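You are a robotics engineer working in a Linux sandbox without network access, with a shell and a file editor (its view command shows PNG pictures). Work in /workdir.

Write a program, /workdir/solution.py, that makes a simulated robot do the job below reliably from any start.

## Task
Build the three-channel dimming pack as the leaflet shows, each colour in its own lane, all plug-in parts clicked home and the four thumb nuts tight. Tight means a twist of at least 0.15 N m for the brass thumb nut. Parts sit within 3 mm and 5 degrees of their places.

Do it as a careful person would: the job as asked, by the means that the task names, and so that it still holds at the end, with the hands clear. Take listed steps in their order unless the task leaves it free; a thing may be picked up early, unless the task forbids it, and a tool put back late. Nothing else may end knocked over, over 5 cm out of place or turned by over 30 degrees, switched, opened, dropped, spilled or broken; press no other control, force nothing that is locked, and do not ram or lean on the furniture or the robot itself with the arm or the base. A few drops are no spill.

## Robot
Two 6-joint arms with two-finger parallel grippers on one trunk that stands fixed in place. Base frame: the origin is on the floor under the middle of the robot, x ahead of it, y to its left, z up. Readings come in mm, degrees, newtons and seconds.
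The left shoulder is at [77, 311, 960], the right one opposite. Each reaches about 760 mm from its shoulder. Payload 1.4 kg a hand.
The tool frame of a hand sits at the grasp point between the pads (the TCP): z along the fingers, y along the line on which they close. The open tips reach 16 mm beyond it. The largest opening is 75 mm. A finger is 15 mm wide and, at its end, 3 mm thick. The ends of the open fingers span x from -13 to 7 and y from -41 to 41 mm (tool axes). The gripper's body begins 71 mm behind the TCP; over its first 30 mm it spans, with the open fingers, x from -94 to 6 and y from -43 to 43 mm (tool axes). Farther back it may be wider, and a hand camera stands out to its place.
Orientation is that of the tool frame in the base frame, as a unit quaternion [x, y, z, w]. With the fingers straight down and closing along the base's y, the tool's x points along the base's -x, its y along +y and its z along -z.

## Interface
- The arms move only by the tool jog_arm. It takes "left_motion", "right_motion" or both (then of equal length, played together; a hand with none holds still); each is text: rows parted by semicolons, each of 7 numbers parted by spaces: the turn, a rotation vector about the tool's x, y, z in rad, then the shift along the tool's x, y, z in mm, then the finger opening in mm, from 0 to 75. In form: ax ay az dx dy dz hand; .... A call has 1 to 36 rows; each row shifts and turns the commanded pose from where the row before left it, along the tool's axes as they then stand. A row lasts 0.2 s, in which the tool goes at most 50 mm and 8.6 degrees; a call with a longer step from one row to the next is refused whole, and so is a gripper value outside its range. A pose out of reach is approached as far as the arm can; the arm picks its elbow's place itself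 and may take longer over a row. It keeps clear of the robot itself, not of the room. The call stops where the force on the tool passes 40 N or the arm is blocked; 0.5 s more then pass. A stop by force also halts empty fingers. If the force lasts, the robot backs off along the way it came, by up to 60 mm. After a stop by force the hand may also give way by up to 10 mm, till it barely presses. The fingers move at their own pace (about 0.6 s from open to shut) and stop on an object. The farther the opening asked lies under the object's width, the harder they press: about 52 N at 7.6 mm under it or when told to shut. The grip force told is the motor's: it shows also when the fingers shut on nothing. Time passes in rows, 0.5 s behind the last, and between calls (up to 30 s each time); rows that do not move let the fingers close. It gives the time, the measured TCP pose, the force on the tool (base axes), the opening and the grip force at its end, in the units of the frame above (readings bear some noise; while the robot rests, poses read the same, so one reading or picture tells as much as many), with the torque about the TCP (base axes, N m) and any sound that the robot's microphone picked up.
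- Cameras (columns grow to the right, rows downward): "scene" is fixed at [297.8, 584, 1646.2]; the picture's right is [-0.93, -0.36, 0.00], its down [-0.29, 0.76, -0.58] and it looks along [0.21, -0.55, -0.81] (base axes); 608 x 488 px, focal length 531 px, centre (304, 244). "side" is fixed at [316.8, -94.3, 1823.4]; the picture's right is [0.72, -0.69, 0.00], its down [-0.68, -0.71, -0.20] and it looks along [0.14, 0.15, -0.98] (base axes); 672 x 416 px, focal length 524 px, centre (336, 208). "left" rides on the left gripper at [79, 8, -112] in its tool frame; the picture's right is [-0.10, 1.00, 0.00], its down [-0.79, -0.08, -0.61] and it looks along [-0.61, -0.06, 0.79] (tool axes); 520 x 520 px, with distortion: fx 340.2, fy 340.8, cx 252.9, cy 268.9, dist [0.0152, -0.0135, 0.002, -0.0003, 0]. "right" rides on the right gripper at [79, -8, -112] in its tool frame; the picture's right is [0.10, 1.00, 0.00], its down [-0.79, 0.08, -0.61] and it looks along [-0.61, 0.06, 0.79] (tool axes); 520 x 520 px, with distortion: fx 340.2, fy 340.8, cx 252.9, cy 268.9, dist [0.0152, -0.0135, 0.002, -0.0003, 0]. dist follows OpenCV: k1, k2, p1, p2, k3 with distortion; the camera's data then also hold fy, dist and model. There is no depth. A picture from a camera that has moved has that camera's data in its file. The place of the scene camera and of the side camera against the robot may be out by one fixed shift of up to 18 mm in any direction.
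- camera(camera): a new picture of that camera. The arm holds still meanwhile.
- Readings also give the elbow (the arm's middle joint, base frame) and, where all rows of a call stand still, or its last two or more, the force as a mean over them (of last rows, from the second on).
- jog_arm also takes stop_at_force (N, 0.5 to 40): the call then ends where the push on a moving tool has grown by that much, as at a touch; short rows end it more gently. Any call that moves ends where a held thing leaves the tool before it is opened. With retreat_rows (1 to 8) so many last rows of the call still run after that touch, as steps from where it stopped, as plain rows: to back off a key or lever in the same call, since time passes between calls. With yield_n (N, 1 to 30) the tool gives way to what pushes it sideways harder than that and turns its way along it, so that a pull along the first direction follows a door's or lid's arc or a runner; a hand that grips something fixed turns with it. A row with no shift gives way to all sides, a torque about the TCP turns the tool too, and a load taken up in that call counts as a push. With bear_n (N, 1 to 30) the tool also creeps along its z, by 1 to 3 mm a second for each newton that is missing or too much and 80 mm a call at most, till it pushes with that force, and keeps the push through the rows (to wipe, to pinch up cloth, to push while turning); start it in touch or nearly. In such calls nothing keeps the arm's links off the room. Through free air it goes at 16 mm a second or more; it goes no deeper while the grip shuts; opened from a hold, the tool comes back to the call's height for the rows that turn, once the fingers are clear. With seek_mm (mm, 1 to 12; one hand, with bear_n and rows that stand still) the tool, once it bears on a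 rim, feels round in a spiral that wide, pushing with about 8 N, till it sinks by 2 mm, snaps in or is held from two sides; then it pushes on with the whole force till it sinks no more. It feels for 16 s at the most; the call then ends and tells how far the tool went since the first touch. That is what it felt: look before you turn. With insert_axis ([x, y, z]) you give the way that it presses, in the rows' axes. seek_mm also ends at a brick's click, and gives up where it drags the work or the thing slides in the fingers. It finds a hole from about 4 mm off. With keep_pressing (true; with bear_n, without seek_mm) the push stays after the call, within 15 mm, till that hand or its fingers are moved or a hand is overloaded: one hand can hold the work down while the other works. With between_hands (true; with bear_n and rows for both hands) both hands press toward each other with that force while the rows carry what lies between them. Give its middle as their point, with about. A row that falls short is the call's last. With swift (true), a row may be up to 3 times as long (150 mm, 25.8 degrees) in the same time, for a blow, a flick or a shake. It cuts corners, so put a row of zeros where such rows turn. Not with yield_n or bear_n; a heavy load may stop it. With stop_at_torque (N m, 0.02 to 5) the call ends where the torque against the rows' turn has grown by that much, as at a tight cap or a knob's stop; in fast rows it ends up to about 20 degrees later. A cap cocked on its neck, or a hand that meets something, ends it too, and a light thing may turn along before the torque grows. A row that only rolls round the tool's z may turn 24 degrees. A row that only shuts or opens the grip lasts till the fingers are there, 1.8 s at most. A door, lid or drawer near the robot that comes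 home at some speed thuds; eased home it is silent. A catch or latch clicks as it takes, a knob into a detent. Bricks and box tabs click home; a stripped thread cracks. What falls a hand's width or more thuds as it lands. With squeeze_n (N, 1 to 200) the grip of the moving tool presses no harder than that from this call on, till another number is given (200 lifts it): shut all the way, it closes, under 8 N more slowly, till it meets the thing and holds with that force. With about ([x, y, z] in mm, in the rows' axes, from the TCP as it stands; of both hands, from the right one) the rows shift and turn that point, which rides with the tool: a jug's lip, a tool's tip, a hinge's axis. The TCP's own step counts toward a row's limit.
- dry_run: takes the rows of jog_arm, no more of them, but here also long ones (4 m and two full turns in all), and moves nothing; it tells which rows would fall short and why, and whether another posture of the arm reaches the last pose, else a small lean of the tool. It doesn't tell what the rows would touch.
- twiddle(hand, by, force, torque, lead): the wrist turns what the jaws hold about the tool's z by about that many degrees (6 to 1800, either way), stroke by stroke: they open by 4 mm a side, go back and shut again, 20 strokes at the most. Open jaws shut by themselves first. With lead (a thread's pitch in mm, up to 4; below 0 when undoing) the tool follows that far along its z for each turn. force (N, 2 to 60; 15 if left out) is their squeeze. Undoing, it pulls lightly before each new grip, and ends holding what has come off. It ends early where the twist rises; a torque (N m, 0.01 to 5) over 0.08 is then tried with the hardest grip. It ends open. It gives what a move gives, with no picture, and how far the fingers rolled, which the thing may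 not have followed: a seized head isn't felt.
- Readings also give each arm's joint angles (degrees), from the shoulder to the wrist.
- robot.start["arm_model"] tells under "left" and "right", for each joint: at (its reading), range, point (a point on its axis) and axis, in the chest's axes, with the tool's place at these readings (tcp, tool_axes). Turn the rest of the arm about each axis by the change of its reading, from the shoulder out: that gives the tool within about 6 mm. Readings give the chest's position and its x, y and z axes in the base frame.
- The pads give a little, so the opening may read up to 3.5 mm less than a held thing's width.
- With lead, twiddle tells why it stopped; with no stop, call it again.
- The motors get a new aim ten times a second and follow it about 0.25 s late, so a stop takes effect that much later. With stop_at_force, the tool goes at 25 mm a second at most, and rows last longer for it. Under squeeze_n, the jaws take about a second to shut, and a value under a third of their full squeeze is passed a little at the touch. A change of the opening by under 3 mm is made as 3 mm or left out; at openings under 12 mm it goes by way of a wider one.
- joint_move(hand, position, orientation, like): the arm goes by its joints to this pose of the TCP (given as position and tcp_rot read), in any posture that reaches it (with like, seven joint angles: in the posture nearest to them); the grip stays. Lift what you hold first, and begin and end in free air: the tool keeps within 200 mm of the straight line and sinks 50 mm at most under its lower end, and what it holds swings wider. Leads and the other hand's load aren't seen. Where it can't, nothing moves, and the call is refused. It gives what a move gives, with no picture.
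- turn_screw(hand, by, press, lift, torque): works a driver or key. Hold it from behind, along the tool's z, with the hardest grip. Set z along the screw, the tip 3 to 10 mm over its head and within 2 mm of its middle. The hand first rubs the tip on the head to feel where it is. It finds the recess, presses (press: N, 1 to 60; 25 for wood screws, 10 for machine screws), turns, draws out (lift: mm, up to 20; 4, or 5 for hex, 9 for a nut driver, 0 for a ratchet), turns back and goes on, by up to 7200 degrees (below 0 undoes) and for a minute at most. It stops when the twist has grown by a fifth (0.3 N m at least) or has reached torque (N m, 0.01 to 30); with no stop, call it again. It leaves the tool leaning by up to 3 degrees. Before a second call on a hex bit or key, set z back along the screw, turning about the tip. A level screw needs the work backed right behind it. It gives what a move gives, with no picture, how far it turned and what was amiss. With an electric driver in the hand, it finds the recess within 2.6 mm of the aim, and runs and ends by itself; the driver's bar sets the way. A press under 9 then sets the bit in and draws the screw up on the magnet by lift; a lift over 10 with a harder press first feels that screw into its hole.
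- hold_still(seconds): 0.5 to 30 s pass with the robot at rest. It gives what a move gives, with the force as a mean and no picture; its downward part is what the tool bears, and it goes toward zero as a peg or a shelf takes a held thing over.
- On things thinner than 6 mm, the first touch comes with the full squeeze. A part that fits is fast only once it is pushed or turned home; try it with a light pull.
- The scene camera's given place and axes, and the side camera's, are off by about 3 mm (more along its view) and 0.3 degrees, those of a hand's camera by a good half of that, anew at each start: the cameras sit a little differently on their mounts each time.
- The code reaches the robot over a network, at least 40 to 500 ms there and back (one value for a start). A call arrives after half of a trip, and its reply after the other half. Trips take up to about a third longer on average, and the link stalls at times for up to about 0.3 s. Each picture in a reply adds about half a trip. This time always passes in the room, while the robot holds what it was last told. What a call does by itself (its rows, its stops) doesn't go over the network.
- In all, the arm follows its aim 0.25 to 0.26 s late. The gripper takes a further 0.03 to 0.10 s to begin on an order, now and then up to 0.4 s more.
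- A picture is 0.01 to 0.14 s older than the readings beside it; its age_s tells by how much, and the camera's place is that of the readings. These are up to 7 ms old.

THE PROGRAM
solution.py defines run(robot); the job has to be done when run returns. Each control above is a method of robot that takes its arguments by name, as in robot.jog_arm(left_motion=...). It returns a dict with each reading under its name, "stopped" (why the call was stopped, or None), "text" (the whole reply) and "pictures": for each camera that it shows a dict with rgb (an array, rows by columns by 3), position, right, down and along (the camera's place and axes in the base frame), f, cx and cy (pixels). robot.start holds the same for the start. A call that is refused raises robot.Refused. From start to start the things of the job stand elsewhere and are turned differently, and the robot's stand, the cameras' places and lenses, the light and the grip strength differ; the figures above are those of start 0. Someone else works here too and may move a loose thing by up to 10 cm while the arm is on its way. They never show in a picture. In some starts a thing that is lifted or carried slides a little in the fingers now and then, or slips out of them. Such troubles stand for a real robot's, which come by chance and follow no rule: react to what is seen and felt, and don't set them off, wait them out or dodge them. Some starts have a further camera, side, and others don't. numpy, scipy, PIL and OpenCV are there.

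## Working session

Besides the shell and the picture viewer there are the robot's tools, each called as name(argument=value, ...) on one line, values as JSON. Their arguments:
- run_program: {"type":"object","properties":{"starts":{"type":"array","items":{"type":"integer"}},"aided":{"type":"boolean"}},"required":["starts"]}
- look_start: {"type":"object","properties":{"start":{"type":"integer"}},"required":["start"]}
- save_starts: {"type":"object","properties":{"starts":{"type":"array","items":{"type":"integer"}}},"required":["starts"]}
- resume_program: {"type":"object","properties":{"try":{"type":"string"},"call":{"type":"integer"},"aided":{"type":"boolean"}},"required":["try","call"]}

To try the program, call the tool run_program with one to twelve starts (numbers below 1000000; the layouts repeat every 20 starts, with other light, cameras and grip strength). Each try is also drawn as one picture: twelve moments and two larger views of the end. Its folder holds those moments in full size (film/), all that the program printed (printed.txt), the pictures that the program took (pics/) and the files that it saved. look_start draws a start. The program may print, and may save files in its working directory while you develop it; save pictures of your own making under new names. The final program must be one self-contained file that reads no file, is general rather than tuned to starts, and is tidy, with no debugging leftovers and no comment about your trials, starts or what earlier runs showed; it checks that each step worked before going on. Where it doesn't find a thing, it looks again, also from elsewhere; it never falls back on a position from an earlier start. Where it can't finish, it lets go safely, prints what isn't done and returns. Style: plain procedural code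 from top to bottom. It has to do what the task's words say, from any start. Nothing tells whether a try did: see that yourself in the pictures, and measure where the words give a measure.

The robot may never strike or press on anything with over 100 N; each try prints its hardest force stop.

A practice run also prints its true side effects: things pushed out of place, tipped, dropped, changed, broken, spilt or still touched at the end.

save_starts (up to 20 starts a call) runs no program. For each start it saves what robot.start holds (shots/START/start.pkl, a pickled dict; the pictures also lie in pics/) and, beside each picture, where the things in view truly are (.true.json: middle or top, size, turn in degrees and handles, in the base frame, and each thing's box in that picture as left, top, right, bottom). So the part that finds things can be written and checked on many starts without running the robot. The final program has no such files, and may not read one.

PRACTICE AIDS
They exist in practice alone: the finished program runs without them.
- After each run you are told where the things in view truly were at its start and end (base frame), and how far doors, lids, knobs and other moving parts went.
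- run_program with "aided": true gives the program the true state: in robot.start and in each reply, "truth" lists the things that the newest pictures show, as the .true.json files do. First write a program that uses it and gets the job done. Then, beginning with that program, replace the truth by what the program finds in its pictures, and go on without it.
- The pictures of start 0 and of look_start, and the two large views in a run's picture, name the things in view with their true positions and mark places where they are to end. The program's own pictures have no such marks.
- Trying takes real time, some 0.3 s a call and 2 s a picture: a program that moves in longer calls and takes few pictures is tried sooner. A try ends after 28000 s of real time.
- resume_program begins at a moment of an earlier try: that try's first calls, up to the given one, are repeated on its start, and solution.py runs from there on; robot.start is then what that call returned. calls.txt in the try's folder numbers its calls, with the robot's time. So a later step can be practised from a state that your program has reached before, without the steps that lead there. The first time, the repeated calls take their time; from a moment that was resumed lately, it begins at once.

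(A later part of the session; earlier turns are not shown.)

```bash
cd /workdir; cat src/70_grasp.py src/75_handle.py
```

```text
# ---------------------------------------------------------------------------------------------------- choosing grasps

PINCH = np.array([-1., 0., 8.])
PAD = np.array([[x, 0, z] for x in np.arange(-7.5, 6, 1.5) for z in np.arange(-9, 14, 1.5)])
HALF_TURN = frame(turn=about(2, np.array([0, math.pi])))
OPENING, APPROACH, NO = 9., 26., -1e3


def grasps_of(name):
    """Tool poses in a part's frame, with the widths gripped, a merit, and a family that tells axis and angle."""
    if ('grasps', name) not in state:
        size, is_round, found = KINDS[name]['size'], KINDS[name]['round'], []
        for axis in (1,) if is_round else (1, 0):
            half = np.array([3.5 if is_round else size[1 - axis] / 2, size[2] / 2])
            offsets = [(u, 0, v) for u in np.arange(-6, 7, 2) for v in np.arange(-4, 5) * max(half[1] / 4, 2)]
            angles = np.repeat(np.arange(-180, 180, 4), len(offsets))
            poses = frame(np.tile(offsets, (90, 1)), tool_turn(0., angles * DEG)) @ frame(-PINCH)
            pads = carry(poses, PAD)[..., ::2]
            touch = (np.abs(pads) < half - .7).all(-1)
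            share = touch.sum(1) * 1.5 ** 2 / min(170, 4 * (half - .7).prod())
            middle = (pads * touch[..., None]).sum(1) / np.maximum(touch.sum(1), 1)[:, None]
            merit = 2 * np.minimum(share, 1) - np.abs(middle) @ [.1, .03] - .4 * (size[axis] < 15)
            keep = share > .36
            found.append((frame(turn=about(2, (1 - axis) * math.pi / 2)) @ poses[keep], np.full(keep.sum(), size[axis]),
                          merit[keep], angles[keep] + 1000 * axis))
        state['grasps', name] = dict(zip(('poses', 'widths', 'merits', 'families'), map(np.concatenate, zip(*found))))
    return state['grasps', name]


def symmetries(name):
    return frame(turn=about(2, np.arange(0, 360, 12) * DEG)) if KINDS[name]['round'] else HALF_TURN


def room_at(poses, gaps, tops):
    """Clearance of the open hand at each pose, over a height map or else over level ground at height 0."""
    room = np.zeros(len(poses))
    for gap in np.unique(gaps):
        points = hand_points(gap)
        for chunk in np.array_split(np.flatnonzero(gaps == gap), 1 + len(poses) // 2000):
            room[chunk] = clearance(tops, poses[chunk], points) if tops is not None else (poses[chunk, 2, :3] @ points.T).min(1) + poses[chunk, 2, 3]
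    return room


def ease(hand, poses, gaps, tops, wanted=True):
    """How well the hand can take each pose: about 0 at best, NO where it can't. Without a hand, reach is not checked."""
    scores, gaps = np.full(poses.shape[:-2], NO), np.broadcast_to(gaps, poses.shape[:-2])
    able = (poses[..., 2, 2] < -.55) & (np.abs(poses[..., 2, 1]) < .8) & wanted
    slack = np.full(able.sum(), 99.)
    if hand:
        slack = np.minimum(joint_slack(hand, poses[able]), joint_slack(hand, raised(poses[able], APPROACH)))
    able[able], slack = slack > 2, slack[slack > 2]
    room = room_at(poses[able], gaps[able], tops)
    merit = -np.maximum(1 - slack / 12, 0) ** 2 - np.maximum(1 - room / 4, 0) - .8 * (1 + poses[able][:, 2, 2])
    scores[able] = np.where(room > 1.2, merit, NO)
    return scores


def ease_at_seat(hand, poses, gaps, tops, wanted):
    """The same where a part is fitted: there the camera should look from above, and the arm should be short."""
    tilt = np.arcsin(-poses[..., 2, 0].clip(-1, 1)) / DEG
    reach = np.linalg.norm(poses[..., :2, 3] - SHOULDER[hand][:2], axis=-1)
    return ease(hand, poses, gaps, tops, wanted) - np.maximum((tilt - 12) / 20, 0) ** 2 - np.maximum((reach - 400) / 160, 0) ** 2


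def best_of_families(scores, families, count):
    """Indices of the best feasible grasps, one of each family, spread over the families."""
    order = np.argsort(-scores)
    order = order[scores[order] > NO / 2]
    order = order[np.sort(np.unique(families[order], return_index=True)[1])]
    return order if len(order) <= count else order[np.sort(np.unique(families[order] // 16, return_index=True)[1])][:count]


def grounded(name, turn):
    """The part with that turn, its lowest point at height 0."""
    return raised(frame(turn=turn), -(turn[..., 2, :] @ KINDS[name]['shape']['corners'].T).min(-1))


def setting_down(name, rest):
    """For each grasp: how well it sets the part down in a resting pose, and the tool's pose for that.

    Where the hand can't lean far enough, the part is let go a little tipped and falls the rest of the way.
    """
    grasps = grasps_of(name)
    axes = (rest @ grasps['poses'])[:, :3, 1]
    tips = np.array([0, 3, -3, 6, -6, 9, -9, 12, -12, 15, -15])[:, None] * DEG
    turns = rotation((tips[..., None] * axes).reshape(-1, 3)).reshape(len(tips), -1, 3, 3) @ rest[:3, :3]
    tools = raised(grounded(name, turns), .6) @ grasps['poses']
    scores = ease(None, tools, grasps['widths'] + OPENING, None, np.abs(axes[:, 2]) < .1) - (tips / (11 * DEG)) ** 2
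    return scores.max(0), np.take_along_axis(tools, scores.argmax(0)[None, :, None, None], 0)[0]


def free_places(part):
    """Frames on the mat, turned every way, with nothing close by."""
    spots = np.array([[x, y, -MAT_DROP] for x in np.arange(-170, 90, 26) for y in np.arange(-350, 350, 28)])
    spots = frame(carry(state['station'], spots))
    tops = height_map(obstacles([part]) + state['reserved'], 4)
    spots = spots[clearance(tops, spots, np.vstack([circle(radius, 1, count=16) for radius in (0, 14, 28)])) > 0]
    return (spots[:, None] @ frame(turn=about(2, np.arange(0, 360, 20) * DEG))).reshape(-1, 4, 4)


def plan_staging(part, now, rest, wanted, tops):
    """The best way to set the part down, in a resting pose, where a wanted grasp can take it up again."""
    grasps, places = grasps_of(part['kind']), free_places(part)
    gaps = grasps['widths'] + OPENING
    setting, tools = setting_down(part['kind'], rest)
    takes, puts = np.full(len(places), NO), []
    for hand in HANDS:
        for turned in rest @ HALF_TURN:
            scores = wanted[hand] + grasps['merits'] + ease(None, turned @ grasps['poses'], gaps, None, wanted[hand] > NO / 2)
            for k in best_of_families(scores, grasps['families'], 5):
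                takes = np.maximum(takes, scores[k] + ease(hand, places @ turned @ grasps['poses'][k], gaps[k], tops, takes < scores[k]))
    for hand in HANDS:
        scores = now[hand].max(0) + grasps['merits'] + setting
        for k in best_of_families(scores, grasps['families'], 6):
            total = scores[k] + takes + ease(hand, places @ tools[k], gaps[k], tops, takes > NO / 2)
            total -= np.linalg.norm(places[:, :3, 3] - part['pose'][:3, 3], axis=1) / 1500
            puts.append((total.max(), hand, k, places[total.argmax()]))
    score, hand, k, place = max(puts, key=lambda put: put[0], default=(NO,) * 4)
    if score < NO / 2:
        return None
    turned = symmetries(part['kind'])[now[hand][:, k].argmax()]
    return dict(score=score, hand=hand, turned=turned, grasp=grasps['poses'][k], width=grasps['widths'][k],
                release=place @ tools[k] @ inverse(grasps['poses'][k]), rest=place @ rest)


def hidden(hand, poses, tops):
    """Whether something stands between each grasp point and the camera of the hand that hovers over it."""
    eyes = (raised(poses, APPROACH) @ camera_mount(hand))[..., :3, 3]
    sight = np.moveaxis(np.linspace(poses[..., :3, 3], eyes, 16)[2:], 0, -2)
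    return clearance(tops, np.eye(4), sight) < 0


def ways_to_take(name, pose, tops):
    """For each hand: how well each grasp takes the part up, for each of its symmetries.

    After a setback the scores are shuffled a little, so that another way gets its turn.
    """
    grasps, ways = grasps_of(name), {}
    poses = pose @ symmetries(name)[:, None] @ grasps['poses']
    whims = .3 * min(state['setbacks'], 3) * np.random.default_rng(state['setbacks']).normal(size=(2, 80))
    for hand, whim in zip(HANDS, whims):
        ways[hand] = ease(hand, poses, grasps['widths'] + OPENING, tops) + whim[(grasps['families'] + 180) // 20]
        able = ways[hand] > NO / 2
        ways[hand][able] -= 1.5 * hidden(hand, poses[able], tops)
    return ways


def plan_on_side(part, now, tops):
    """A way to lay the part on a side from which it can be stood upright."""
    name = part['kind']
    uprighting = dict.fromkeys(HANDS, setting_down(name, grounded(name, np.eye(3)))[0])
    plans = [plan_staging(part, now, grounded(name, about(axis, side * math.pi / 2)), uprighting, tops)
             for axis in ((1,) if KINDS[name]['round'] else (0, 1)) for side in (-1, 1)]
    return max(filter(None, plans), key=lambda plan: plan['score'], default=None)


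def plan_aside(part):
    """A way to move a part to a free place, upright if that can be had.

    Where no grasp fits, the part is taken farther from the robot than its middle, or askew so that the closing
    fingers turn it.
    """
    name, tops = part['kind'], height_map(obstacles([part]))
    steep = grasps_of(name)['poses'][:, 2, 2] < -.99
    twists = (0,) if KINDS[name]['round'] else (0, 15, -15, 30, -30)
    for shift, twist in sorted(itertools.product((0, 3, 6, 9), twists), key=lambda way: 4 * way[0] + abs(way[1])):
        turned = nudged(part['pose'], [0, 0, 0, 0, 0, twist * DEG])
        now = ways_to_take(name, frame([shift, 0, 0]) @ turned, tops)
        if max(scores.max() for scores in now.values()) < NO / 2:
            continue
        plan = (plan_staging(part, now, grounded(name, np.eye(3)), dict.fromkeys(HANDS, np.where(steep, 0, NO)), tops)
                or plan_on_side(part, now, tops)
                or plan_staging(part, now, grounded(name, turned[:3, :3]), dict.fromkeys(HANDS, 0. * steep), tops))
        if plan:
            held = turned @ plan['turned']
            return dict(plan, turned=inverse(part['pose']) @ held, grasp=frame(shift * held[0, :3]) @ plan['grasp'],
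                        askew=shift + abs(twist) * KINDS[name]['size'].max() * DEG)


def plan_move(part, seat):
    """How to bring a part to its seat, or a step nearer to it: a plan with a release pose is such a step."""
    name, grasps = part['kind'], grasps_of(part['kind'])
    turns, tops = symmetries(name)[:, None], height_map(obstacles([part]))
    now = ways_to_take(name, part['pose'], tops)
    on_axis = (np.abs(grasps['families'] - 1008) <= 12) & (np.abs(carry(grasps['poses'], [PINCH])[:, 0, 0]) < 1)
    margin = (2, 3.5)[state['setbacks'] % 2] * (name in SOCKETS)
    there = {hand: ease_at_seat(hand, seat @ turns @ grasps['poses'], grasps['widths'] + 5, tops + margin, on_axis | (name != 'nut'))
             for hand in HANDS}
    if name == 'nut':
        there = {hand: scores + np.minimum((scores > NO / 2).sum(0) - 13, 0) / 5 for hand, scores in there.items()}
    totals = {hand: now[hand].max(0) + there[hand].max(0) + grasps['merits'] for hand in HANDS}
    hand = max(HANDS, key=lambda hand: totals[hand].max())
    k = totals[hand].argmax()
    direct = dict(score=totals[hand][k], hand=hand, turned=turns[now[hand][:, k].argmax(), 0], grasp=grasps['poses'][k],
                  width=grasps['widths'][k], seat=seat @ turns[there[hand][:, k].argmax(), 0])
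    ideal = max((there[hand] + grasps['merits']).max() for hand in HANDS)
    if direct['score'] > -1.5 and there[hand][:, k].max() + grasps['merits'][k] > ideal - .9:
        return direct
    plan = plan_staging(part, now, grounded(name, np.eye(3)), {hand: there[hand].max(0) for hand in HANDS}, tops)
    if direct['score'] > -1.5 and not (plan and plan['score'] > 1 and not part.get('staged')):
        return direct
    plan = plan or plan_on_side(part, now, tops)
    return direct if direct['score'] > NO / 2 and (not plan or part.get('staged', 0) > 3) else plan


# ---------------------------------------------------------------------------------------------------- handling parts

RUN_UP, LIGHT_GRIP, FULL_GRIP = 18., 12, 200


def turned_spread(turn, covariance):
    """A covariance given in a frame's axes, in outer axes."""
    both = np.kron(np.eye(2), turn)
    return both @ covariance @ both.T


def refit(view, part, pose, *priors):
    """The pose at which one view shows a part, or None. Each further prior is looser, and has to fit clearly better."""
    others = [(shape, place) for shape, place in blockers_of(part)
              if np.linalg.norm(place[:3, 3] - pose[:3, 3]) < np.abs(shape['corners']).max() + 80]
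    if part['kind'] == 'plate':
        fit = fit_edges([view], PLATE, pose, priors[-1], (), (14, 5, 2.5), 40)
        #D log('    refit plate match %.2f n %d'%(fit['match'],fit['count']),step_between(pose,fit['pose'])/U6)
        return fit['pose'] if fit['match'] > .45 else None
    in_front = rising_past(others, pose[:3, 3]) if 'grip' not in part else []
    outlines, body, fits = [outline_map(view, part['colour'], in_front)], KINDS[part['kind']]['body'], []
    for rank, prior in enumerate(priors):
        guess = fit_outlines([view], outlines, body, pose[None], prior)[0][0]
        for fit in (fit_edges([view], part['shape'], pose, prior, others, (10, 4, 2.5), 24),
                    fit_edges([view], part['shape'], pose, prior, others, (4, 2.5), 1, guess)):
            misfit = fit_outlines([view], outlines, body, fit['pose'][None], spread(.01, .01))[2][0]
            fits.append(dict(fit, score=fit['match'] - misfit - .12 * rank))
    fit = max(fits, key=lambda fit: fit['score'])
    labels = labels_at(view, colour_labels(view), carry(fit['pose'], .6 * body))
    coloured = (labels == 1 + COLOURS.index(part['colour'])).sum() / max((labels != HIDDEN).sum(), 1)
    #D log('    refit',part['kind'],np.array([f['score'] for f in fits]),'match %.2f n %d col %.2f'%(fit['match'],fit['count'],coloured),step_between(pose,fit['pose'])/U6)
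    return fit['pose'] if fit['match'] > (.35 if coloured > .5 else .55) else None


def along_sight(camera, pose, height):
    """The shift along a camera's line of sight that raises a pose by so much."""
    sight = unit((pose - camera)[:3, 3])
    return height * sight / min(sight[2], -.4)


def check_grip(view, doubt=.25):
    """Makes sure that the part is still held, and measures whether it has slid in the fingers.

    One view tells little about depth, so a change along the line of sight counts only together with one across it.
    """
    part, turn = state[view['hand']]['held'], view['tool'][:3, :3]
    if abs(view['gap'] - part['gap']) > 3:
        raise Trouble(f'the {part["kind"]} has slipped')
    steady = turned_spread(turn, spread(doubt, (.1, 2 * doubt, .1)))
    slid = turned_spread(turn, spread((1.5, doubt, 1.5), (.1, 6, .1))) + spread((0, 0, 3), 0)
    before = view['tool'] @ part['grip']
    pose = refit(view, part, before, steady, slid)
    if pose is not None:
        shift, sight = (pose - before)[:3, 3], unit((before - view['camera'])[:3, 3])
        depth = shift @ sight * sight
        trusted = 1 if np.linalg.norm(shift - depth) > 1.5 else .5 if doubt > .5 else 0
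        part['grip'] = inverse(view['tool']) @ frame((trusted - 1) * depth) @ pose


def creep(hand, goal, within=.6, pace=.3):
    """Goes straight to a goal close by, and settles there."""
    for _ in range(3):
        if np.linalg.norm(tool_pose(hand)[:3, 3] - goal[:3, 3]) > 3:
            follow(hand, straight(hand, tool_pose(hand), goal), pace, learn=.7)
    settle(hand, goal, within)
    #D log('    creep',step_between(tool_pose(hand),goal)/U6)


def pick(part, plan):
    """Takes a part up from where it lies."""
    hand, hold = plan['hand'], plan['turned'] @ plan['grasp']
    take_turn(hand)
    askew = plan.get('askew', 0)
    travel(hand, raised(part['pose'] @ hold, APPROACH), min(plan['width'] + OPENING + askew, 75.))
    doubt = spread((3, 3, 1), (.5, .5, 3)) if part['resting'] else spread((3, 3, 1.5), (2, 2, 3))
    view = look(hand)
    pose = refit(view, part, part['pose'], doubt)
    forget(part)
    if pose is None and not hidden(hand, part['pose'] @ hold, height_map(obstacles())):
        raise Trouble(f'the {part["kind"]} is no longer there')
    pose = part['pose'] if pose is None else pose
    if part['kind'] in KINDS and KINDS[part['kind']]['round']:
        pose = frame(along_sight(view['camera'], pose, -.8 * (pose - part['pose'])[2, 3])) @ pose
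    creep(hand, raised(pose @ hold, APPROACH), 1.5)
    creep(hand, pose @ hold, .8)
    gap = set_gap(hand, 0, squeeze_n=LIGHT_GRIP if askew else FULL_GRIP)
    #D log('    shut',gap,'for',plan['width'],reading(hand,'grasp_force'))
    if not -4.5 < gap - plan['width'] < 2.5 + askew:
        raise Trouble(f'the fingers missed the {part["kind"]}')
    landed = carry(inverse(pose @ hold), [tool_pose(hand)[:3, 3]])[0]
    part.update(pose=pose @ plan['turned'], grip=frame(-landed * [1, 0, 1]) @ inverse(plan['grasp']), gap=gap)
    state[hand]['held'] = part
    follow(hand, straight(hand, tool_pose(hand), raised(pose @ hold, APPROACH)), .3)
    check_grip(look(hand), .9)


def let_go(hand, pose, opening):
    """Opens the fingers, notes where the part stays, and draws the hand up."""
    part = state[hand].pop('held')
    del part['grip']
    part['pose'] = pose
    state['parts'].append(part)
    set_gap(hand, reading(hand, 'finger_gap') + opening)
    follow(hand, straight(hand, tool_pose(hand), raised(tool_pose(hand), APPROACH)), .3)


def set_down(plan):
    """Puts the held part on the mat, to be taken again in another way."""
    hand = plan['hand']
    part = state[hand]['held']
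    travel(hand, raised(plan['release'] @ inverse(part['grip']), 14))
    check_grip(look(hand))
    creep(hand, raised(plan['release'] @ inverse(part['grip']), -1.2), 1.5)
    part.update(examined=False, staged=part.get('staged', 0) + 1, resting=True)
    let_go(hand, plan['rest'], OPENING + 3)


def deflection(hand, force, point, torque=(0, 0, 0)):
    """How far past their place the joints must be aimed to exert a force at a point, and a torque in N mm."""
    return arm_jacobian(hand, read_joints(hand), point).T @ np.r_[force, torque] / STIFFNESS * 1.07


def move_case(pose):
    """Notes that the case, with all that is fitted to it, stands elsewhere."""
    pose = case_pose([*pose[:2, 3], rotation_vector(pose[:3, :3])[2]])
    for part in state['parts']:
        if part.get('fitted'):
            part['pose'] = pose @ inverse(state['case']) @ part['pose']
    state['case'] = pose


def see_case(view):
    """The pose at which a view shows the case, going by the plate once that is on."""
    held, plate = state[view['hand']].get('held'), fitted_at(PLATE_SEAT)
    blockers = blockers_of(plate)[1:] + ([(held['shape'], view['tool'] @ held['grip'])] if held else [])
    shape, place = (PLATE, PLATE_SEAT) if plate else (CASE, np.eye(4))
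    for shift, reaches, tries in ((2.5, (10, 5, 3), 20), (8, (30, 8, 3), 150)):
        prior = spread((shift, shift, 2.5), (.4, .4, shift / 3))
        fit = fit_edges([view], shape, state['case'] @ place, prior, blockers, reaches, tries)
        #D log('    case match %.2f n %d'%(fit['match'],fit['count']),step_between(state['case']@place,fit['pose'])/U6)
        if fit['count'] > 60 and fit['match'] > .52:
            move_case(fit['pose'] @ inverse(place))
            return fit['pose'] @ inverse(place)
    raise Trouble('the case could not be made out')


def come_down(hand, goal, bias, depth=0.):
    """Descends evenly on the goal, aimed off by a bias, and on past it by a depth."""
    joints = straight(hand, raised(nudged(goal, bias), RUN_UP), raised(nudged(goal, bias), -depth))
    top = readings_for(hand, raised(nudged(goal, bias), RUN_UP))
    lag = state[hand]['droop'] + FRICTION * np.clip((joints[-1] - top) / (.8 * DEG), -1, 1)
    rows = [paced(hand, [state[hand]['aim'], top + state[hand]['droop']], .4), paced(hand, np.vstack([top, joints]) + lag, .13)]
    if not play(hand, np.vstack(rows)):
        raise Trouble(f'the {hand} arm was stopped: {state["reply"]["stopped"]}')


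def sight_seat(hand, seat):
    """Where one view shows a seat, and the step from there to the held part."""
    view = look(hand)
    check_grip(view)
    seen = (state['case'] if state[hand]['held']['kind'] == 'plate' else see_case(view)) @ seat
    return seen, step_between(seen, view['tool'] @ state[hand]['held']['grip'])


def line_up(hand, seat, height):
    """Rehearses the descent on a seat, by views that show both part and seat.

    Gives the seat as these views place it, and the bias with which the tool has to be aimed.
    """
    part, seen, bias = state[hand]['held'], state['case'] @ seat, np.zeros(6)
    travel(hand, raised(seen, height + RUN_UP) @ inverse(part['grip']))
    for count in range(1, 6):
        goal = raised(seen, height + 3 * (count == 1)) @ inverse(part['grip'])
        come_down(hand, goal, bias)
        miss = step_between(tool_pose(hand), goal)
        bias += miss * (.9, .55, .45, .45, .45)[count - 1]
        now, off = sight_seat(hand, seat)
        seen = nudged(seen, step_between(seen, now) / min(count, 2))
        #D log('    line_up miss',miss/U6,'off',off/U6)
        if count > 1 and np.linalg.norm(miss[:2]) < 1.3:
            break
    return seen, bias
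```

```bash
cd /workdir; cat src/80_plug.py src/55_room.py src/68_stock.py
```

```text
# ---------------------------------------------------------------------------------------------------- plugging in

MOUTHS = dict(outlet=6.8, fuse=6.8, dimmer=6.8, lens=POST, knob=15.)
ASIDE = 4.2


def snapped():
    return 'snap' in state['sounds'] or 'click' in state['sounds']


def rock(hand, point, force):
    """Bears down lightly and twists to and fro, so that a part finds its way past the chamfers."""
    joints, start = read_joints(hand), state[hand]['aim']
    push = deflection(hand, -UP, point)
    twist = np.linalg.solve(arm_jacobian(hand, joints, point), np.r_[0, 0, 0, 0, 0, DEG])
    loads = [(.3, 0), (.6, 0), (1, 1.5), (1, 3), (1, 0), (1, -3), (1, -1.5), (1, 2), (1, -1), (1, 0), (.5, 0)]
    play(hand, [start + share * force * push + angle * twist for share, angle in loads])


def press(hand, point, force):
    """Pushes straight down at a point and eases off again. Tells whether something has snapped home."""
    arm, push = state[hand], deflection(hand, -UP, point)
    rest = read_joints(hand) + arm['droop']
    full = rest + force * push
    play(hand, np.vstack([paced(hand, [arm['aim'], full], .6), full, paced(hand, [full, rest + 2 * push], .8)]))
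    #D log('    press %.0f'%force,'J2 %.1f'%(force*push[1]/DEG),state['sounds'].strip())
    return snapped()


def press_home(hand, point, again):
    """Presses harder and harder, as far as the arm can keep it up; when it is done again, briefly beyond that."""
    most = min(38., 11.3 * DEG / abs(deflection(hand, -UP, point)[1]))
    #D if not again: return any(press(hand, point, force) for force in [*np.arange(12,most-1,4),most])
    return any(press(hand, point, share * most) for share in ((1, 1.2, 1.4) if again else (.6, .8, 1)))


def relax(hand):
    """Takes the load off the arm, so that it stays where it is when the fingers open."""
    play(hand, paced(hand, [state[hand]['aim'], read_joints(hand) + state[hand]['droop']], .4))


def gauge_grip(hand, excess):
    """Corrects the held part's depth in the picture, which one view hardly tells, when it seems too high by so much."""
    part, tool = state[hand]['held'], tool_pose(hand)
    shift = along_sight(tool @ camera_mount(hand), tool @ part['grip'], -np.clip(excess, -7, 7))
    part['grip'] = inverse(tool) @ frame(shift) @ tool @ part['grip']
    return shift


def touch_mouth(hand, seat, seen, bias):
    """Sets the held part on the mouth of its seat, a little aside, to feel how deep it lies in the grip."""
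    part = state[hand]['held']
    mouth = MOUTHS[part['kind']]
    sides = raised(seen, mouth) @ inverse(part['grip']) @ frame([[0, -ASIDE, 0], [0, ASIDE, 0]])
    side = sides[clearance(height_map(obstacles(), 4), sides, hand_points(part['gap'])).argmax()]
    come_down(hand, raised(side, 3.5), bias, 11.)
    off = sight_seat(hand, seat)[1]
    #D log('  TOUCH',part['kind'],off/U6,'excess %.1f'%(off[2]-mouth),'tool over aim %.1f'%(tool_pose(hand)[2,3]-side[2,3]))
    if abs(off[:3] @ side[:3, 1]) > 2.3:
        gauge_grip(hand, off[2] - mouth)


def plug_in(plan):
    """Lowers the held part into its seat, feeling round for it if need be, and presses it until it snaps home."""
    hand, seat = plan['hand'], inverse(state['case']) @ plan['seat']
    part = state[hand]['held']
    mouth, presses = MOUTHS[part['kind']], 0
    seen, bias = line_up(hand, seat, mouth + 3.5)
    state['sounds'] = ''
    touch_mouth(hand, seat, seen, bias)
    for attempt, aim in enumerate([np.zeros(3)] * 3 + [*circle(1.2, 0, count=7)[[0, 3, 6, 2, 5, 1, 4]]]):
        if snapped() or presses == 2:
            break
        goal = frame(aim) @ raised(seen, mouth + 3.5) @ inverse(part['grip'])
        if not state[hand]['anchored']:
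            travel(hand, raised(goal, RUN_UP))
        come_down(hand, goal, bias, 9.)
        rock(hand, seen[:3, 3], 5.)
        if not snapped():
            seen, off = sight_seat(hand, seat)
            #D log('  LANDED',part['kind'],off/U6,'aim',aim[:2],'tips %.1f'%(carry(inverse(part['grip']),hand_points(part['gap']))[:,2].min()+KINDS[part['kind']]['size'][2]/2))
            if off[2] > mouth + .7:
                off[:3] += gauge_grip(hand, off[2] - mouth)
            if off[2] < mouth - 1.2 or part['kind'] in SOCKETS and attempt % 4 == 3:
                press_home(hand, seen[:3, 3], presses > 0)
                presses += 1
            bias[:2] -= .6 * np.clip(off[:2] - aim[:2], -3, 3)
    if not snapped():
        raise Trouble(f'the {part["kind"]} did not go home')
    #D log('  HOME',part['kind'],sight_seat(hand, seat)[1]/U6)
    relax(hand)
    part['fitted'] = True
    let_go(hand, state['case'] @ seat, 7)


# ---------------------------------------------------------------------------------------------------- finding a way

MAP_CORNER, MAP_SIZE = np.array([0., -900.]), (1000, 1700)
HEADROOM = 62.
BAR = block(260, 860, 815, 862, 30)
TABLE = block(700, 1200, -99, -TABLE_DROP, 100)
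MAT = block(310, 758, -TABLE_DROP, -MAT_DROP, -45.5, -8)
SURROUNDINGS = [block(900, 200, -99, 900, 0, -690), block(300, 300, -99, 40, 210, 585),
                *(block(100, 480, -99, 60 * k - 20, 145 + 20 * k, -10) for k in range(1, 7))]


def hand_points(gap):
    """Points on the outside of the gripper, its camera and the wrist, in the tool frame."""
    lengths = np.r_[0, np.cumsum(np.linalg.norm(np.diff(FINGER[:, :2], axis=0), axis=1))]
    back = np.column_stack([np.interp(np.arange(0, lengths[-1] - 15, 6), lengths, column) for column in FINGER.T])
    front = [(z, FINGER_EDGE, np.interp(-z, -FINGER[:, 0], FINGER[:, 2])) for z in np.arange(FINGER[0, 0], -70, -7)]
    fingers = [[x, side * (gap / 2 + y), z] for z, x, thick in [*back, *front] for side in (-1, 1) for y in (0, thick)]
    body = [[x, y, z] for x in (-98, 10) for y in np.linspace(-48, 48, 7) for z in (-68, -100)]
    camera = [[x, y, z] for x, z in ((90, -100), (104, -118), (109, -128), (70, -114), (50, -116), (28, -116))
              for y in (-27, -9, 9, 27)]
    return np.vstack([fingers, body, camera, circle(45, -170, -44, count=6), circle(45, -250, -44, count=6)])


def height_map(things, swell=2):
    """The top of everything over each mm of the floor plan, for (solids, pose) pairs on the station."""
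    tops = np.full(MAP_SIZE, 600, np.float32)
    placed = [carry(pose, points) for solids, pose in things for points in solids]
    for points in sorted(placed, key=lambda points: points[:, 2].max()):
        outline = cv2.convexHull(np.round((points[:, :2] - MAP_CORNER)[:, ::-1] * 8).astype(np.int32))
        cv2.fillConvexPoly(tops, outline, float(points[:, 2].max()), shift=3)
    return cv2.dilate(tops, cv2.getStructuringElement(cv2.MORPH_ELLIPSE, (2 * swell + 1,) * 2))


def clearance(tops, poses, points):
    """How high the points of each pose stay over the map."""
    placed = carry(poses, points)
    cells = np.clip(np.rint(placed[..., :2] - MAP_CORNER).astype(int), 0, np.array(MAP_SIZE) - 1)
    return (placed[..., 2] - tops[cells[..., 0], cells[..., 1]]).min(-1)


def fixtures():
    """Table, mat, wall, cloth, leaflet, the rack that the plate comes on, the robot's bar, and the case."""
    if 'case' not in state:
        return [([TABLE], frame([500, 0, BOARD_Z]))]
    return [([TABLE, MAT, *SURROUNDINGS, *state['rack']], state['station']), ([BAR], np.eye(4)),
            ([block(132, 232, -9, 0), *CASE['solids']], state['case'])]


def obstacles(without=()):
    return fixtures() + [(part['shape']['solids'], part['pose']) for part in state['parts']
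                         if not any(part is other for other in without)]


def moving_points(hand):
    """The gripper with what it holds."""
    points, held = hand_points(state[hand]['gap']), state[hand].get('held')
    return np.vstack([points, carry(held['grip'], held['shape']['corners'])]) if held else points


def overhead(pose, points):
    """The pose, lifted where needed so that the points pass over everything on the mat."""
    return raised(pose, max(0., BOARD_Z + HEADROOM - carry(pose, points)[:, 2].min()))


def travel(hand, goal, gap=None, pace=1.):
    """Takes the tool straight up, across and straight down to the goal."""
    if not state[hand]['anchored']:
        rise(hand)
    start, points = tool_pose(hand), moving_points(hand)
    tops = height_map(obstacles(), 8)
    for extra in (0, 25, 50, 90, 140):
        lift, drop = raised(overhead(start, points), extra), raised(overhead(goal, points), extra)
        across = np.linspace(readings_for(hand, lift), readings_for(hand, drop), 24)
        if min(clearance(tops, true_pose(hand, across[2:-2]), points).min(), body_room(hand, across[2:-2]).min()) > 8:
            break
    follow(hand, np.vstack([straight(hand, start, lift), across, straight(hand, drop, goal)]), pace, gap)


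def rise(hand):
    """Lifts the tool clear of the work, and makes its commanded pose known if a stop has lost it."""
    start = tool_pose(hand)
    follow(hand, straight(hand, start, overhead(raised(start, 10.), moving_points(hand))), .5)
    if not state[hand]['anchored']:
        anchor(hand)


def nudge(hand, step, pace=.5):
    """Shifts the commanded pose by a small step, if the joints have room, taking up the first one's backlash."""
    arm = state[hand]
    aim = arm_joints(hand, nudged(arm_pose(hand, arm['aim']), step))
    if (aim < JOINT_LOW).any() or (aim > JOINT_HIGH).any():
        return
    swing = aim[0] - arm['aim'][0]
    slack = arm['swing'] - arm_joints(hand, read_pose(hand))[0] + BACKLASH * np.sign(swing)
    aim[0] += slack * min(1, abs(swing) / (.04 * DEG)) ** 2
    if not play(hand, paced(hand, [arm['aim'], aim], pace)):
        raise Trouble(f'the {hand} arm was stopped: {state["reply"]["stopped"]}')


def settle(hand, goal, within):
    """Creeps up on a goal close by, without leaning on whatever may be in the way."""
    spent = np.zeros(3)
    for _ in range(4):
        error = step_between(tool_pose(hand), goal)
        askew = np.linalg.norm(error[3:]) > .6 * DEG
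        shift = np.clip(spent + .9 * error[:3], -4, 4) - spent
        if np.linalg.norm(shift) < .9 * within and not askew:
            break
        nudge(hand, np.r_[shift, .8 * askew * error[3:]])
        spent += shift


def park(hand):
    side = 1 if hand == 'left' else -1
    pose = frame(SHOULDER[hand] + [205, side * 115, 25], tool_turn(side * 20 * DEG, 0))
    if np.linalg.norm(tool_pose(hand)[:3, 3] - pose[:3, 3]) > 40:
        travel(hand, pose)


def take_turn(hand):
    """Clears the other arm away so that this one can work, from a commanded pose that is made known anew."""
    park(HANDS[1 - HANDS.index(hand)])
    state[hand]['anchored'] = False


def bearing(hand, point):
    return math.atan2(point[1] - SHOULDER[hand][1], point[0] - SHOULDER[hand][0])


def viewpoint(hand, target, heading, slant, distance, row=125):
    """The reachable tool pose nearest to the wish that shows the target at a row in the picture's middle."""
    turns, slants, ranges = (grid.ravel() for grid in np.meshgrid(
        np.arange(-180, 180, 10) * DEG, np.arange(-10, 71, 5) * DEG, distance * np.array([1, 1.15, 1.35, 1.6])))
    mount = camera_mount(hand)
    ray = mount[:3, :3] @ unit(np.array([0, (row - 269) / 340, 1]))
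    poses = frame(target, tool_turn(heading + turns, slants - math.atan2(-ray[0], ray[2])))
    poses = poses @ frame(-mount[:3, 3] - ranges[:, None] * ray)
    cost = np.abs(turns) * (.3 + math.sin(abs(slant))) + np.abs(slants - slant) + np.log(ranges / distance)
    order = np.argsort(cost)
    order = order[~blocks_sight(make_shape([], [BAR], [BAR]), raised(np.eye(4), 30), np.array(target, float),
                                (poses[order] @ mount)[:, :3, 3], 15)]
    order = order[joint_slack(hand, poses[order]) > 5][:200]
    order = order[clearance(height_map(obstacles(), 10), poses[order], moving_points(hand)) > 20]
    order = order[carry(poses[order], moving_points(hand))[..., 2].min(-1) > BOARD_Z + 45]
    return (poses[order[0]], cost[order[0]]) if len(order) else (None, math.inf)


def look_at(hand, target, heading, slant, distance, gap=None):
    """A view of the target, or None if the arm can't get one."""
    pose = viewpoint(hand, target, heading, slant, distance)[0]
    if pose is None:
        return None
    travel(hand, pose, gap)
    return look(hand)


# ---------------------------------------------------------------------------------------------------- keeping stock

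QUANTITIES = dict(outlet=3, fuse=3, dimmer=1, nut=4, lens=1, knob=1)


def parts_of(name, colour=None):
    return [part for part in state['parts'] if part['kind'] == name and colour in (None, part['colour'])]


def loose(parts):
    return [part for part in parts if not part.get('fitted')]


def fitted_at(seat):
    """The part that has been fitted at a seat of the case, or None."""
    place = (state['case'] @ seat)[:3, 3]
    return next((part for part in state['parts'] if part.get('fitted') and np.linalg.norm(part['pose'][:3, 3] - place) < 3), None)


def forget(part):
    state['parts'] = [other for other in state['parts'] if other is not part]


def missing(colour):
    """The kinds of which a part of this colour has not been found."""
    return [name for name in KINDS if colour in KINDS[name]['colours'] and len(parts_of(name, colour)) < QUANTITIES[name]]


def nearer_hand(point):
    return min(HANDS, key=lambda hand: np.linalg.norm(SHOULDER[hand] - point))


def close_views(hand, point, angles=((-55, 40), (0, 10), (55, 40)), distance=195):
    take_turn(hand)
    views = [look_at(hand, point, bearing(hand, point) + turn * DEG, slant * DEG, distance, 75.) for turn, slant in angles]
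    return [view for view in views if view]


def examine(colour, point, names):
    """Identifies a part from close by, with more views of its top where it could lie either way."""
    hand = nearer_hand(point)
    views = close_views(hand, point)
    part = identify(views, colour, point, names)
    for turn in (0, 180, 90, 270):
        if not part or part['score'] < -.15 or part['lead'] > .1 and part['score'] > .3:
            break
        top = part['pose'][:3, 2]
        view = look_at(hand, part['pose'][:3, 3], math.atan2(-top[1], -top[0]) + turn * DEG, 55 * DEG, 195, 75.)
        views += [view] if view else []
        part = identify(views, colour, part['pose'][:3, 3], names) or part
    #D log('  examined',part and brief(part),len(views),'views')
    return dict(part, examined=True) if part and part['score'] > 0 else None


def look_closely(part):
    """What a close look makes of a part that is only roughly known; None if nothing is there."""
    if part.get('examined'):
        return part
    forget(part)
    colour = part['colour']
    names = [name for name in KINDS if name == part['kind'] or not part.get('staged') and colour in KINDS[name]['colours']
             and (name in missing(colour) or loose(parts_of(name, colour)))]
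    found = examine(colour, part['pose'][:3, 3], names)
    if found and found['kind'] not in missing(colour):
        forget(min(loose(parts_of(found['kind'], colour)), key=lambda other: (other.get('examined', False), other['score'])))
    if found:
        state['parts'].append(dict(part, **found))
        return state['parts'][-1]


def take_stock(views, spots):
    """Adds the parts that are not known yet and lie at one of the spots."""
    for closely in (False, True):
        for colour, point in spots(views)[:12 if closely else 40]:
            taken = any(np.linalg.norm(part['pose'][:3, 3] - point) < 13 for part in state['parts'])
            if missing(colour) and not taken:
                part = examine(colour, point, missing(colour)) if closely else identify(views, colour, point, missing(colour))
                if part and (closely or part['score'] > .25 and (part['lead'] > .1 or part['kind'] != 'dimmer')):
                    state['parts'].append(part)
                    #D log('  found',brief(part))
        if not any(map(missing, COLOURS)):
            return


def guess_plate(view):
    """Poses that the plate may have, judged by its red and blue rings."""
    eye, rings, guesses = view['camera'][:3, 3], {'red': [], 'blue': []}, []
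    for colour in rings:
        mask = np.uint8(colour_labels(view) == 1 + COLOURS.index(colour))
        for outline in cv2.findContours(mask, cv2.RETR_LIST, cv2.CHAIN_APPROX_NONE)[0]:
            points = on_level(view, outline[:, 0], BOARD_Z + 15)
            radii = np.linalg.norm(points - points.mean(0), axis=1)
            if 13 < radii.mean() < 26 and radii.std() < 2.5:
                rings[colour].append(points.mean(0))
    for red, blue in itertools.product(*rings.values()):
        if 100 < np.linalg.norm(red - blue) < 155:
            middle = eye + ((red + blue) / 2 - eye) * 2 * LANES[0] / np.linalg.norm(red - blue)
            guesses.append(frame(middle, about(2, math.atan2(blue[0] - red[0], red[1] - blue[1]))) @ frame([35, 0, 0]))
    return guesses


def find_plate(views):
    fits = [fit_edges([view], PLATE, guess, prior, (), reaches, tries) for view in views for guess in guess_plate(view)
            for prior, reaches, tries in ((spread(4, 1), (10, 4, 2.5), 30), (spread(8, (6, 10, 2)), (24, 6, 2.5), 150))]
    fit = max(fits, key=lambda fit: fit['match'] * min(fit['count'] / 300, 1), default=None)
    if fit and fit['match'] > .5:
        state['parts'].append(dict(kind='plate', colour='black', shape=PLATE, pose=fit['pose'], resting=False))
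        state['rack'] = state['rack'] or [carry(inverse(state['station']) @ fit['pose'], block(132, 232, -20, -3))]
        #D log('  found',brief(state['parts'][-1]),fit['match'],fit['count'])


def survey(hand, spots):
    take_turn(hand)
    views = []
    for x, y, turn, slant in spots:
        point = carry(state['station'], [[x, y, -MAT_DROP]])[0]
        views.append(look_at(hand, point, bearing(hand, point) + turn * DEG, slant * DEG, 300, 75.))
    return [view for view in views if view]


def search():
    """Looks over the whole mat with both hands, and into the case if something is still missing then."""
    near, far = ((-165, -45, 25), (-165, 45, 25), (-70, 0, 5)), ((50, -35, 30), (50, 35, 30))
    views = survey('right', [(x, y, turn, slant) for y in (-330, -170) for x, turn, slant in near + far[:1]])
    views += survey('left', [(x, y, turn, slant) for y in (0, 170, 340) for x, turn, slant in near + far * (y > 0)])
    if not parts_of('plate'):
        find_plate(views)
    take_stock(views, spots_on_table)
    if state['counted'] and (any(map(missing, COLOURS)) or not parts_of('plate')):
        middle = state['case'][:3, 3]
        views = close_views(nearer_hand(middle), middle, ((-60, 25), (0, 5), (0, 35), (60, 25)), 290)
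        if not parts_of('plate'):
            find_plate(views)
        take_stock(views, spots_in_case)
    state['counted'] = len(state['parts'])
```

```bash
cd /workdir; grep -h "PLATE" runs/037_start*/log.txt runs/036_start*/log.txt | cut -c1-150 | head -90; grep -A14 "hook" runs/037_start71/log.txt | cut -c1-170 | head -70
```

```text
[401 c295 v75]   PLATE [ 2.48 -0.3  10.34  0.23 -0.25 -0.02] [2.3, 1.2, 2.3]
[408 c297 v76]   PLATE [ 1.5  -1.75  9.34 -0.17 -0.02  0.33] [1.3, 1.9, 2.0]
[416 c299 v77]   PLATE [ 2.17 -2.94  8.39 -0.54 -0.14  0.35] [1.9, 3.2, 1.1]
[423 c301 v78]   PLATE [ 0.12 -1.4   3.82 -0.18  0.55  0.37] [-2.4, 0.5, -1.7]
[430 c303 v79]   PLATE [-1.14  0.72  1.43  0.44  1.13  0.22] [1.8, 1.2, 0.5]
[433 c306 v80]   PLATE END [-0.93  1.17  1.25  0.79  1.35  0.17]
[294 c208 v63]   PLATE [ 1.3   1.58 10.32  0.35  0.03 -0.1 ] [5.6, 3.6, 2.2]
[301 c210 v64]   PLATE [ 3.21  1.38 10.41  0.23 -0.43 -0.08] [-5.3, -3.0, 0.4]
[308 c212 v65]   PLATE [ 6.08  2.2  10.24  0.34 -1.11 -0.25] [6.5, 4.6, 2.2]
[316 c214 v66]   PLATE [ 8.98  2.57  9.6   0.33 -1.8  -0.34] [1.5, 1.6, 1.6]
[323 c216 v67]   PLATE [12.18  3.34  9.57  0.32 -2.36 -0.33] [3.5, 2.5, 1.6]
[330 c218 v68]   PLATE [15.99  4.16  7.53  0.31 -3.04 -0.2 ] [3.3, 2.4, 2.1]
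[338 c220 v69]   PLATE [17.47  4.29  6.82  0.31 -3.38 -0.11] [2.4, 1.1, 0.9]
[345 c222 v70]   PLATE [18.69  4.56  6.81  0.31 -3.6  -0.12] [1.7, 0.6, 1.6]
[352 c224 v71]   PLATE [19.42  4.56  6.51  0.2  -3.72 -0.39] [-1.8, -1.2, 1.3]
[407 c267 v80]   PLATE [ 0.22 -0.57  3.94  0.04  0.2  -0.08] [-2.6, -0.8, -2.0]
[415 c269 v81]   PLATE [0.55 0.02 0.98 0.04 0.55 0.27] [-0.2, 0.2, 1.0]
[417 c272 v82]   PLATE END [-0.2   0.18  1.47  0.15  0.66  0.26]
[347 c222 v66]   PLATE [-0.35  1.15  5.06 -0.2  -0.39  0.15] [1.9, 2.4, 0.9]
[354 c224 v67]   PLATE [-0.15  0.93  3.3  -0.07 -0.04  0.26] [1.3, 1.9, -2.3]
[362 c226 v68]   PLATE [-0.37  1.08  2.9  -0.28  0.42  0.23] [1.3, 1.1, 1.5]
[370 c228 v69]   PLATE [-0.36  0.79  2.8  -0.62  0.77  0.14] [3.2, 1.9, 1.4]
[377 c230 v70]   PLATE [-0.77 -0.07  2.59 -0.95  1.01  0.1 ] [2.6, 0.9, 1.2]
[385 c232 v71]   PLATE [-0.78 -0.41  2.29 -1.28  1.36  0.06] [-7.0, -3.5, 0.9]
[388 c235 v72]   PLATE END [-0.51 -1.07  4.1  -1.73  1.59  0.07]
[314 c206 v60]   PLATE [-0.44 -0.67  4.19 -0.18  0.17  0.12] [-3.7, -2.0, -3.3]
[322 c208 v61]   PLATE [ 0.11  0.15  0.4  -0.07  0.29  0.26] [1.3, 1.1, -0.2]
[325 c211 v62]   PLATE END [0.06 0.09 1.11 0.05 0.29 0.28]
[335 c216 v64]   PLATE [-0.17  0.3   4.   -0.02  0.16  0.07] [0.4, 0.9, 0.0]
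[343 c218 v65]   PLATE [-0.88  0.18 -0.09 -0.02  0.27  0.11] [2.9, 1.1, 0.4]
[346 c221 v66]   PLATE END [-0.62  0.58  0.14  0.21  0.15  0.1 ]
[357 c269 v70]   PLATE [-0.3   0.26 10.33  0.04 -0.11  0.04] [0.9, 2.6, 3.2]
[364 c271 v71]   PLATE [-1.23 -0.4   1.28 -0.13  0.12  0.1 ] [-3.7, -2.4, -1.1]
[367 c274 v72]   PLATE END [-1.1   0.04  1.47  0.13 -0.33  0.02]
[323 c182 v57]   PLATE [ 0.16 -0.28  3.8  -0.09  0.12  0.04] [0.1, 0.8, -1.1]
[332 c184 v58]   PLATE [0.46 0.42 0.2  0.03 0.24 0.11] [1.7, 0.9, -0.2]
[335 c187 v59]   PLATE END [ 0.21 -0.19  0.41  0.03  0.35  0.03]
[217 c122 v49]   PLATE [ 0.31 -1.24  5.05 -0.02 -0.16  0.15] [4.2, 0.8, -2.5]
[225 c124 v50]   PLATE [ 0.51 -0.88  0.44 -0.13  0.3   0.12] [-1.1, 0.4, -1.0]
[228 c127 v51]   PLATE END [-0.03 -0.99  1.44 -0.13  0.41  0.19]
[401 c261 v75]   PLATE [-0.47  0.47  3.4   0.32 -0.1   0.38] [-8.0, -6.4, -2.5]
[409 c263 v76]   PLATE [-0.16  0.73  0.89  0.32 -0.1   0.36] [7.3, 7.5, 2.1]
[412 c266 v77]   PLATE END [-0.26  1.39  1.4   0.43  0.13  0.39]
[239 c149 v51]   PLATE [ 0.12  0.23  7.88  0.4  -0.26  0.21] [-0.2, 0.2, -1.1]
[246 c151 v52]   PLATE [-0.86  0.01  1.05  0.28  0.09  0.24] [2.1, 3.1, -0.2]
[250 c154 v53]   PLATE END [-0.12  1.78  1.59  0.27  0.43  0.32]
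[1074 c761 v222]   PLATE [ 0.32 -0.82  3.79 -0.08 -0.28 -0.08] [0.7, 0.5, -2.1]
[1082 c763 v223]   PLATE [-0.61 -0.04  0.72 -0.18  0.43 -0.23] [0.4, 0.6, -0.1]
[1085 c766 v224]   PLATE END [-0.18  0.73  2.24 -0.32  0.76 -0.22]
[1264 c780 v251]   PLATE [-0.7   0.09  4.32 -0.05  0.14  0.03] [-3.5, -2.8, -1.3]
[1272 c782 v252]   PLATE [0.65 0.75 0.28 0.06 0.25 0.06] [2.9, 2.4, 0.4]
[1275 c785 v253]   PLATE END [0.49 0.26 0.53 0.06 0.48 0.05]
[1040 c733 v214]   PLATE [ 0.2  -0.67  5.37 -0.05  0.17 -0.24] [-0.4, -0.2, 0.0]
[1048 c735 v215]   PLATE [-0.41 -0.44  1.21 -0.04  0.51 -0.09] [1.9, 1.1, -0.3]
[1050 c738 v216]   PLATE END [-0.21 -0.39  1.61  0.19  0.51 -0.15]
[1203 c695 v220]   PLATE [-0.08 -0.45  2.95 -0.01 -0.15 -0.01] [1.4, 1.0, -1.4]
[1210 c697 v221]   PLATE [ 0.94  0.04  0.33  0.1  -0.38  0.08] [-0.3, 0.5, 0.7]
[1214 c700 v222]   PLATE END [ 1.11  1.08  1.32  0.45 -0.49  0.07]
[1648 c1158 v367]   PLATE [-0.71 -0.31  4.23 -0.06  0.02  0.03] [-2.9, -1.7, 0.1]
[1655 c1160 v368]   PLATE [-1.38 -0.48  0.26 -0.05  0.13  0.13] [-3.8, -2.7, -0.8]
[1657 c1163 v369]   PLATE END [-0.4  -0.15  0.97  0.4  -0.12  0.16]
[1676 c996 v319]   PLATE [ 1.07  0.14  5.07  0.11 -0.16 -0.11] [-1.7, -0.2, -1.0]
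[1684 c998 v320]   PLATE [ 1.25  0.05  0.78 -0.    0.07  0.18] [2.5, 1.2, -0.7]
[1687 c1001 v321]   PLATE END [0.75 0.43 1.19 0.11 0.3  0.34]
[1068 c667 v214]   PLATE [ 0.89  0.41  4.06  0.15 -0.37  0.07] [5.1, 2.9, -1.6]
[1075 c669 v215]   PLATE [ 1.4  -0.28  0.17  0.14 -0.37  0.37] [2.0, 1.8, -0.1]
[1078 c672 v216]   PLATE END [ 1.77 -0.58  0.46  0.25 -0.37  0.35]
[1476 c1044 v332]   PLATE [-0.07  0.43  5.13  0.51 -0.04  0.2 ] [0.1, -0.2, -0.1]
[1483 c1046 v333]   PLATE [-0.36  0.37  1.6   0.39  0.18  0.21] [-2.7, -2.1, -1.6]
[1486 c1049 v334]   PLATE END [-0.21  1.17  1.88  0.49  0.3   0.3 ]
[841 c615 v191]   PLATE [ 0.05 -0.36  5.68  0.08 -0.01 -0.01] [0.1, 1.0, -1.3]
[848 c617 v192]   PLATE [-0.42 -0.6   1.03 -0.18  0.33  0.22] [-3.2, -2.4, -0.7]
[851 c620 v193]   PLATE END [-0.05  0.47  1.02  0.04  0.45  0.26]
[1112 c774 v244]   PLATE [ 0.92  0.04  3.21 -0.09 -0.37 -0.26] [1.2, 1.0, -0.2]
[1119 c776 v245]   PLATE [ 1.62  0.37 -0.   -0.21 -0.37 -0.14] [-8.1, -6.3, -0.2]
[1122 c779 v246]   PLATE END [ 1.57  1.6   0.64  0.02 -0.15  0.02]
[227 c158 v57] hook left t18 y-0 140.0
[228 c159 v57]     anchor left [-0.   -0.04 -0.05 -0.04 -0.06  0.06]
[235 c165 v57]     creep [ 0.36  0.2   0.29 -0.17 -0.17  0.02]
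[236 c166 v57]     drag 8 of 146 F 4.0 [ 8.17  0.6  -0.75 -1.08 -1.37 -0.15]
[238 c167 v57]     drag 9 of 146 F 6.7 [14.57  0.11  0.53 -1.08 -2.86 -0.15]
[239 c168 v57]     drag 16 of 146 F 7.8 [ 9.26 -0.58  3.61 -1.26 -1.73  0.17]
[240 c169 v57]     drag 23 of 146 F 9.0 [ 9.32 -0.71  5.34 -1.37 -1.59  0.15]
[240 c170 v57]   !! jog_arm stopped in row 3 (left hand): the arm was blocked (hand on something outside); the commanded pose is now the measured one []
[246 c173 v57]     anchor left [ 0.12 -0.41  0.68 -1.13  0.29  0.22]
[248 c175 v57]     anchor left [ 0.   -0.2   0.4  -0.4   0.01 -0.04]
[250 c178 v58]     case match 0.79 n 1222 [ 1.69 -0.5   0.24 -0.24  0.09  0.1 ]
[250 c178 v58] DRAWN [121.67  -1.19   0.     0.     0.     0.94]
[250 c178 v58] TROUBLE the case did not follow
[250 c178 v58] CK 178 trouble
[255 c183 v58]     anchor left [ 0.01  0.08 -0.47  0.26  0.02  0.04]
--
[260 c190 v60] hook left t12 y1 121.10559284342355
[262 c191 v60]     anchor left [-0.02 -0.18  0.13 -0.12  0.05  0.02]
[265 c194 v60]     creep [ 0.03  0.93 -0.71 -0.02  0.   -0.04]
[267 c195 v60]     drag 8 of 127 F 3.9 [ 7.72  1.77 -3.04 -0.89 -1.16 -0.2 ]
[268 c196 v60]     drag 11 of 127 F 5.6 [13.57  1.16 -0.78 -0.9  -2.53 -0.07]
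[270 c197 v60]     drag 14 of 127 F 7.0 [12.22  0.92  0.54 -0.95 -2.2   0.27]
[271 c198 v60]     drag 20 of 127 F 8.3 [10.32  0.77  2.58 -0.97 -1.87  0.38]
[272 c199 v60]     drag 26 of 127 F 9.5 [10.62  0.83  4.55 -1.2  -1.75  0.35]
[273 c200 v60]     drag 33 of 127 F 10.6 [ 8.93  0.67  5.99 -1.22 -1.19  0.35]
[274 c201 v60]     drag 43 of 127 F 11.3 [ 5.54  0.16  8.07 -1.25 -0.73  0.46]
[274 c202 v60]   !! jog_arm stopped in row 3 (left hand): the arm was blocked (hand on something outside); the commanded pose is now the measured one []
[280 c205 v60]     anchor left [ 0.1  -0.27  0.4  -0.93  0.28  0.12]
[282 c207 v60]     anchor left [ 0.   -0.02  0.09 -0.11  0.03 -0.  ]
[285 c210 v61]     case match 0.79 n 1186 [ 1.87  0.13  0.87 -0.25  0.12  0.03]
[285 c210 v61] DRAWN [82.74  0.96  0.    0.    0.    1.3 ]
--
[295 c222 v63] hook left t3 y2 83.151241855953
[296 c223 v63]     anchor left [ 0.   -0.27  0.3  -0.19 -0.04  0.04]
[300 c226 v63]     creep [ 0.31 -0.31  0.3  -0.17 -0.09  0.08]
[302 c227 v63]     drag 9 of 89 F 3.9 [ 7.42  1.2  -1.59 -0.88 -0.92  0.08]
[303 c228 v63]     drag 9 of 89 F 6.7 [15.43  1.   -0.68 -1.06 -2.63 -0.04]
[304 c229 v63]     drag 13 of 89 F 8.2 [11.7   0.47  1.37 -0.74 -1.71  0.08]
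[306 c230 v63]     drag 21 of 89 F 9.2 [ 8.32 -0.36  3.35 -0.88 -1.03  0.18]
[307 c231 v63]     drag 31 of 89 F 9.9 [ 6.35 -0.3   4.64 -0.44 -0.57  0.41]
[308 c232 v63]     drag 41 of 89 F 10.6 [ 6.03 -0.94  6.1  -1.23 -0.69  0.38]
[309 c233 v63]     drag 51 of 89 F 11.3 [ 5.57 -1.31  6.99 -1.02 -0.34  0.61]
[310 c234 v63]     drag 62 of 89 F 11.9 [ 5.47 -2.06  7.91 -1.13 -0.34  0.59]
[312 c235 v63]     drag 72 of 89 F 12.6 [ 5.79 -2.41  8.15 -1.02 -0.56  0.7 ]
[313 c236 v63]     drag 86 of 89 F 12.9 [ 2.22 -2.8   9.51 -1.05  0.35  0.8 ]
[314 c237 v63]     drag 91 of 89 F 13.1 [ 1.65 -2.99  9.49 -1.05  0.7   0.79]
[320 c241 v63]     anchor left [ 0.01  0.02 -0.15 -0.06 -0.2   0.09]
```

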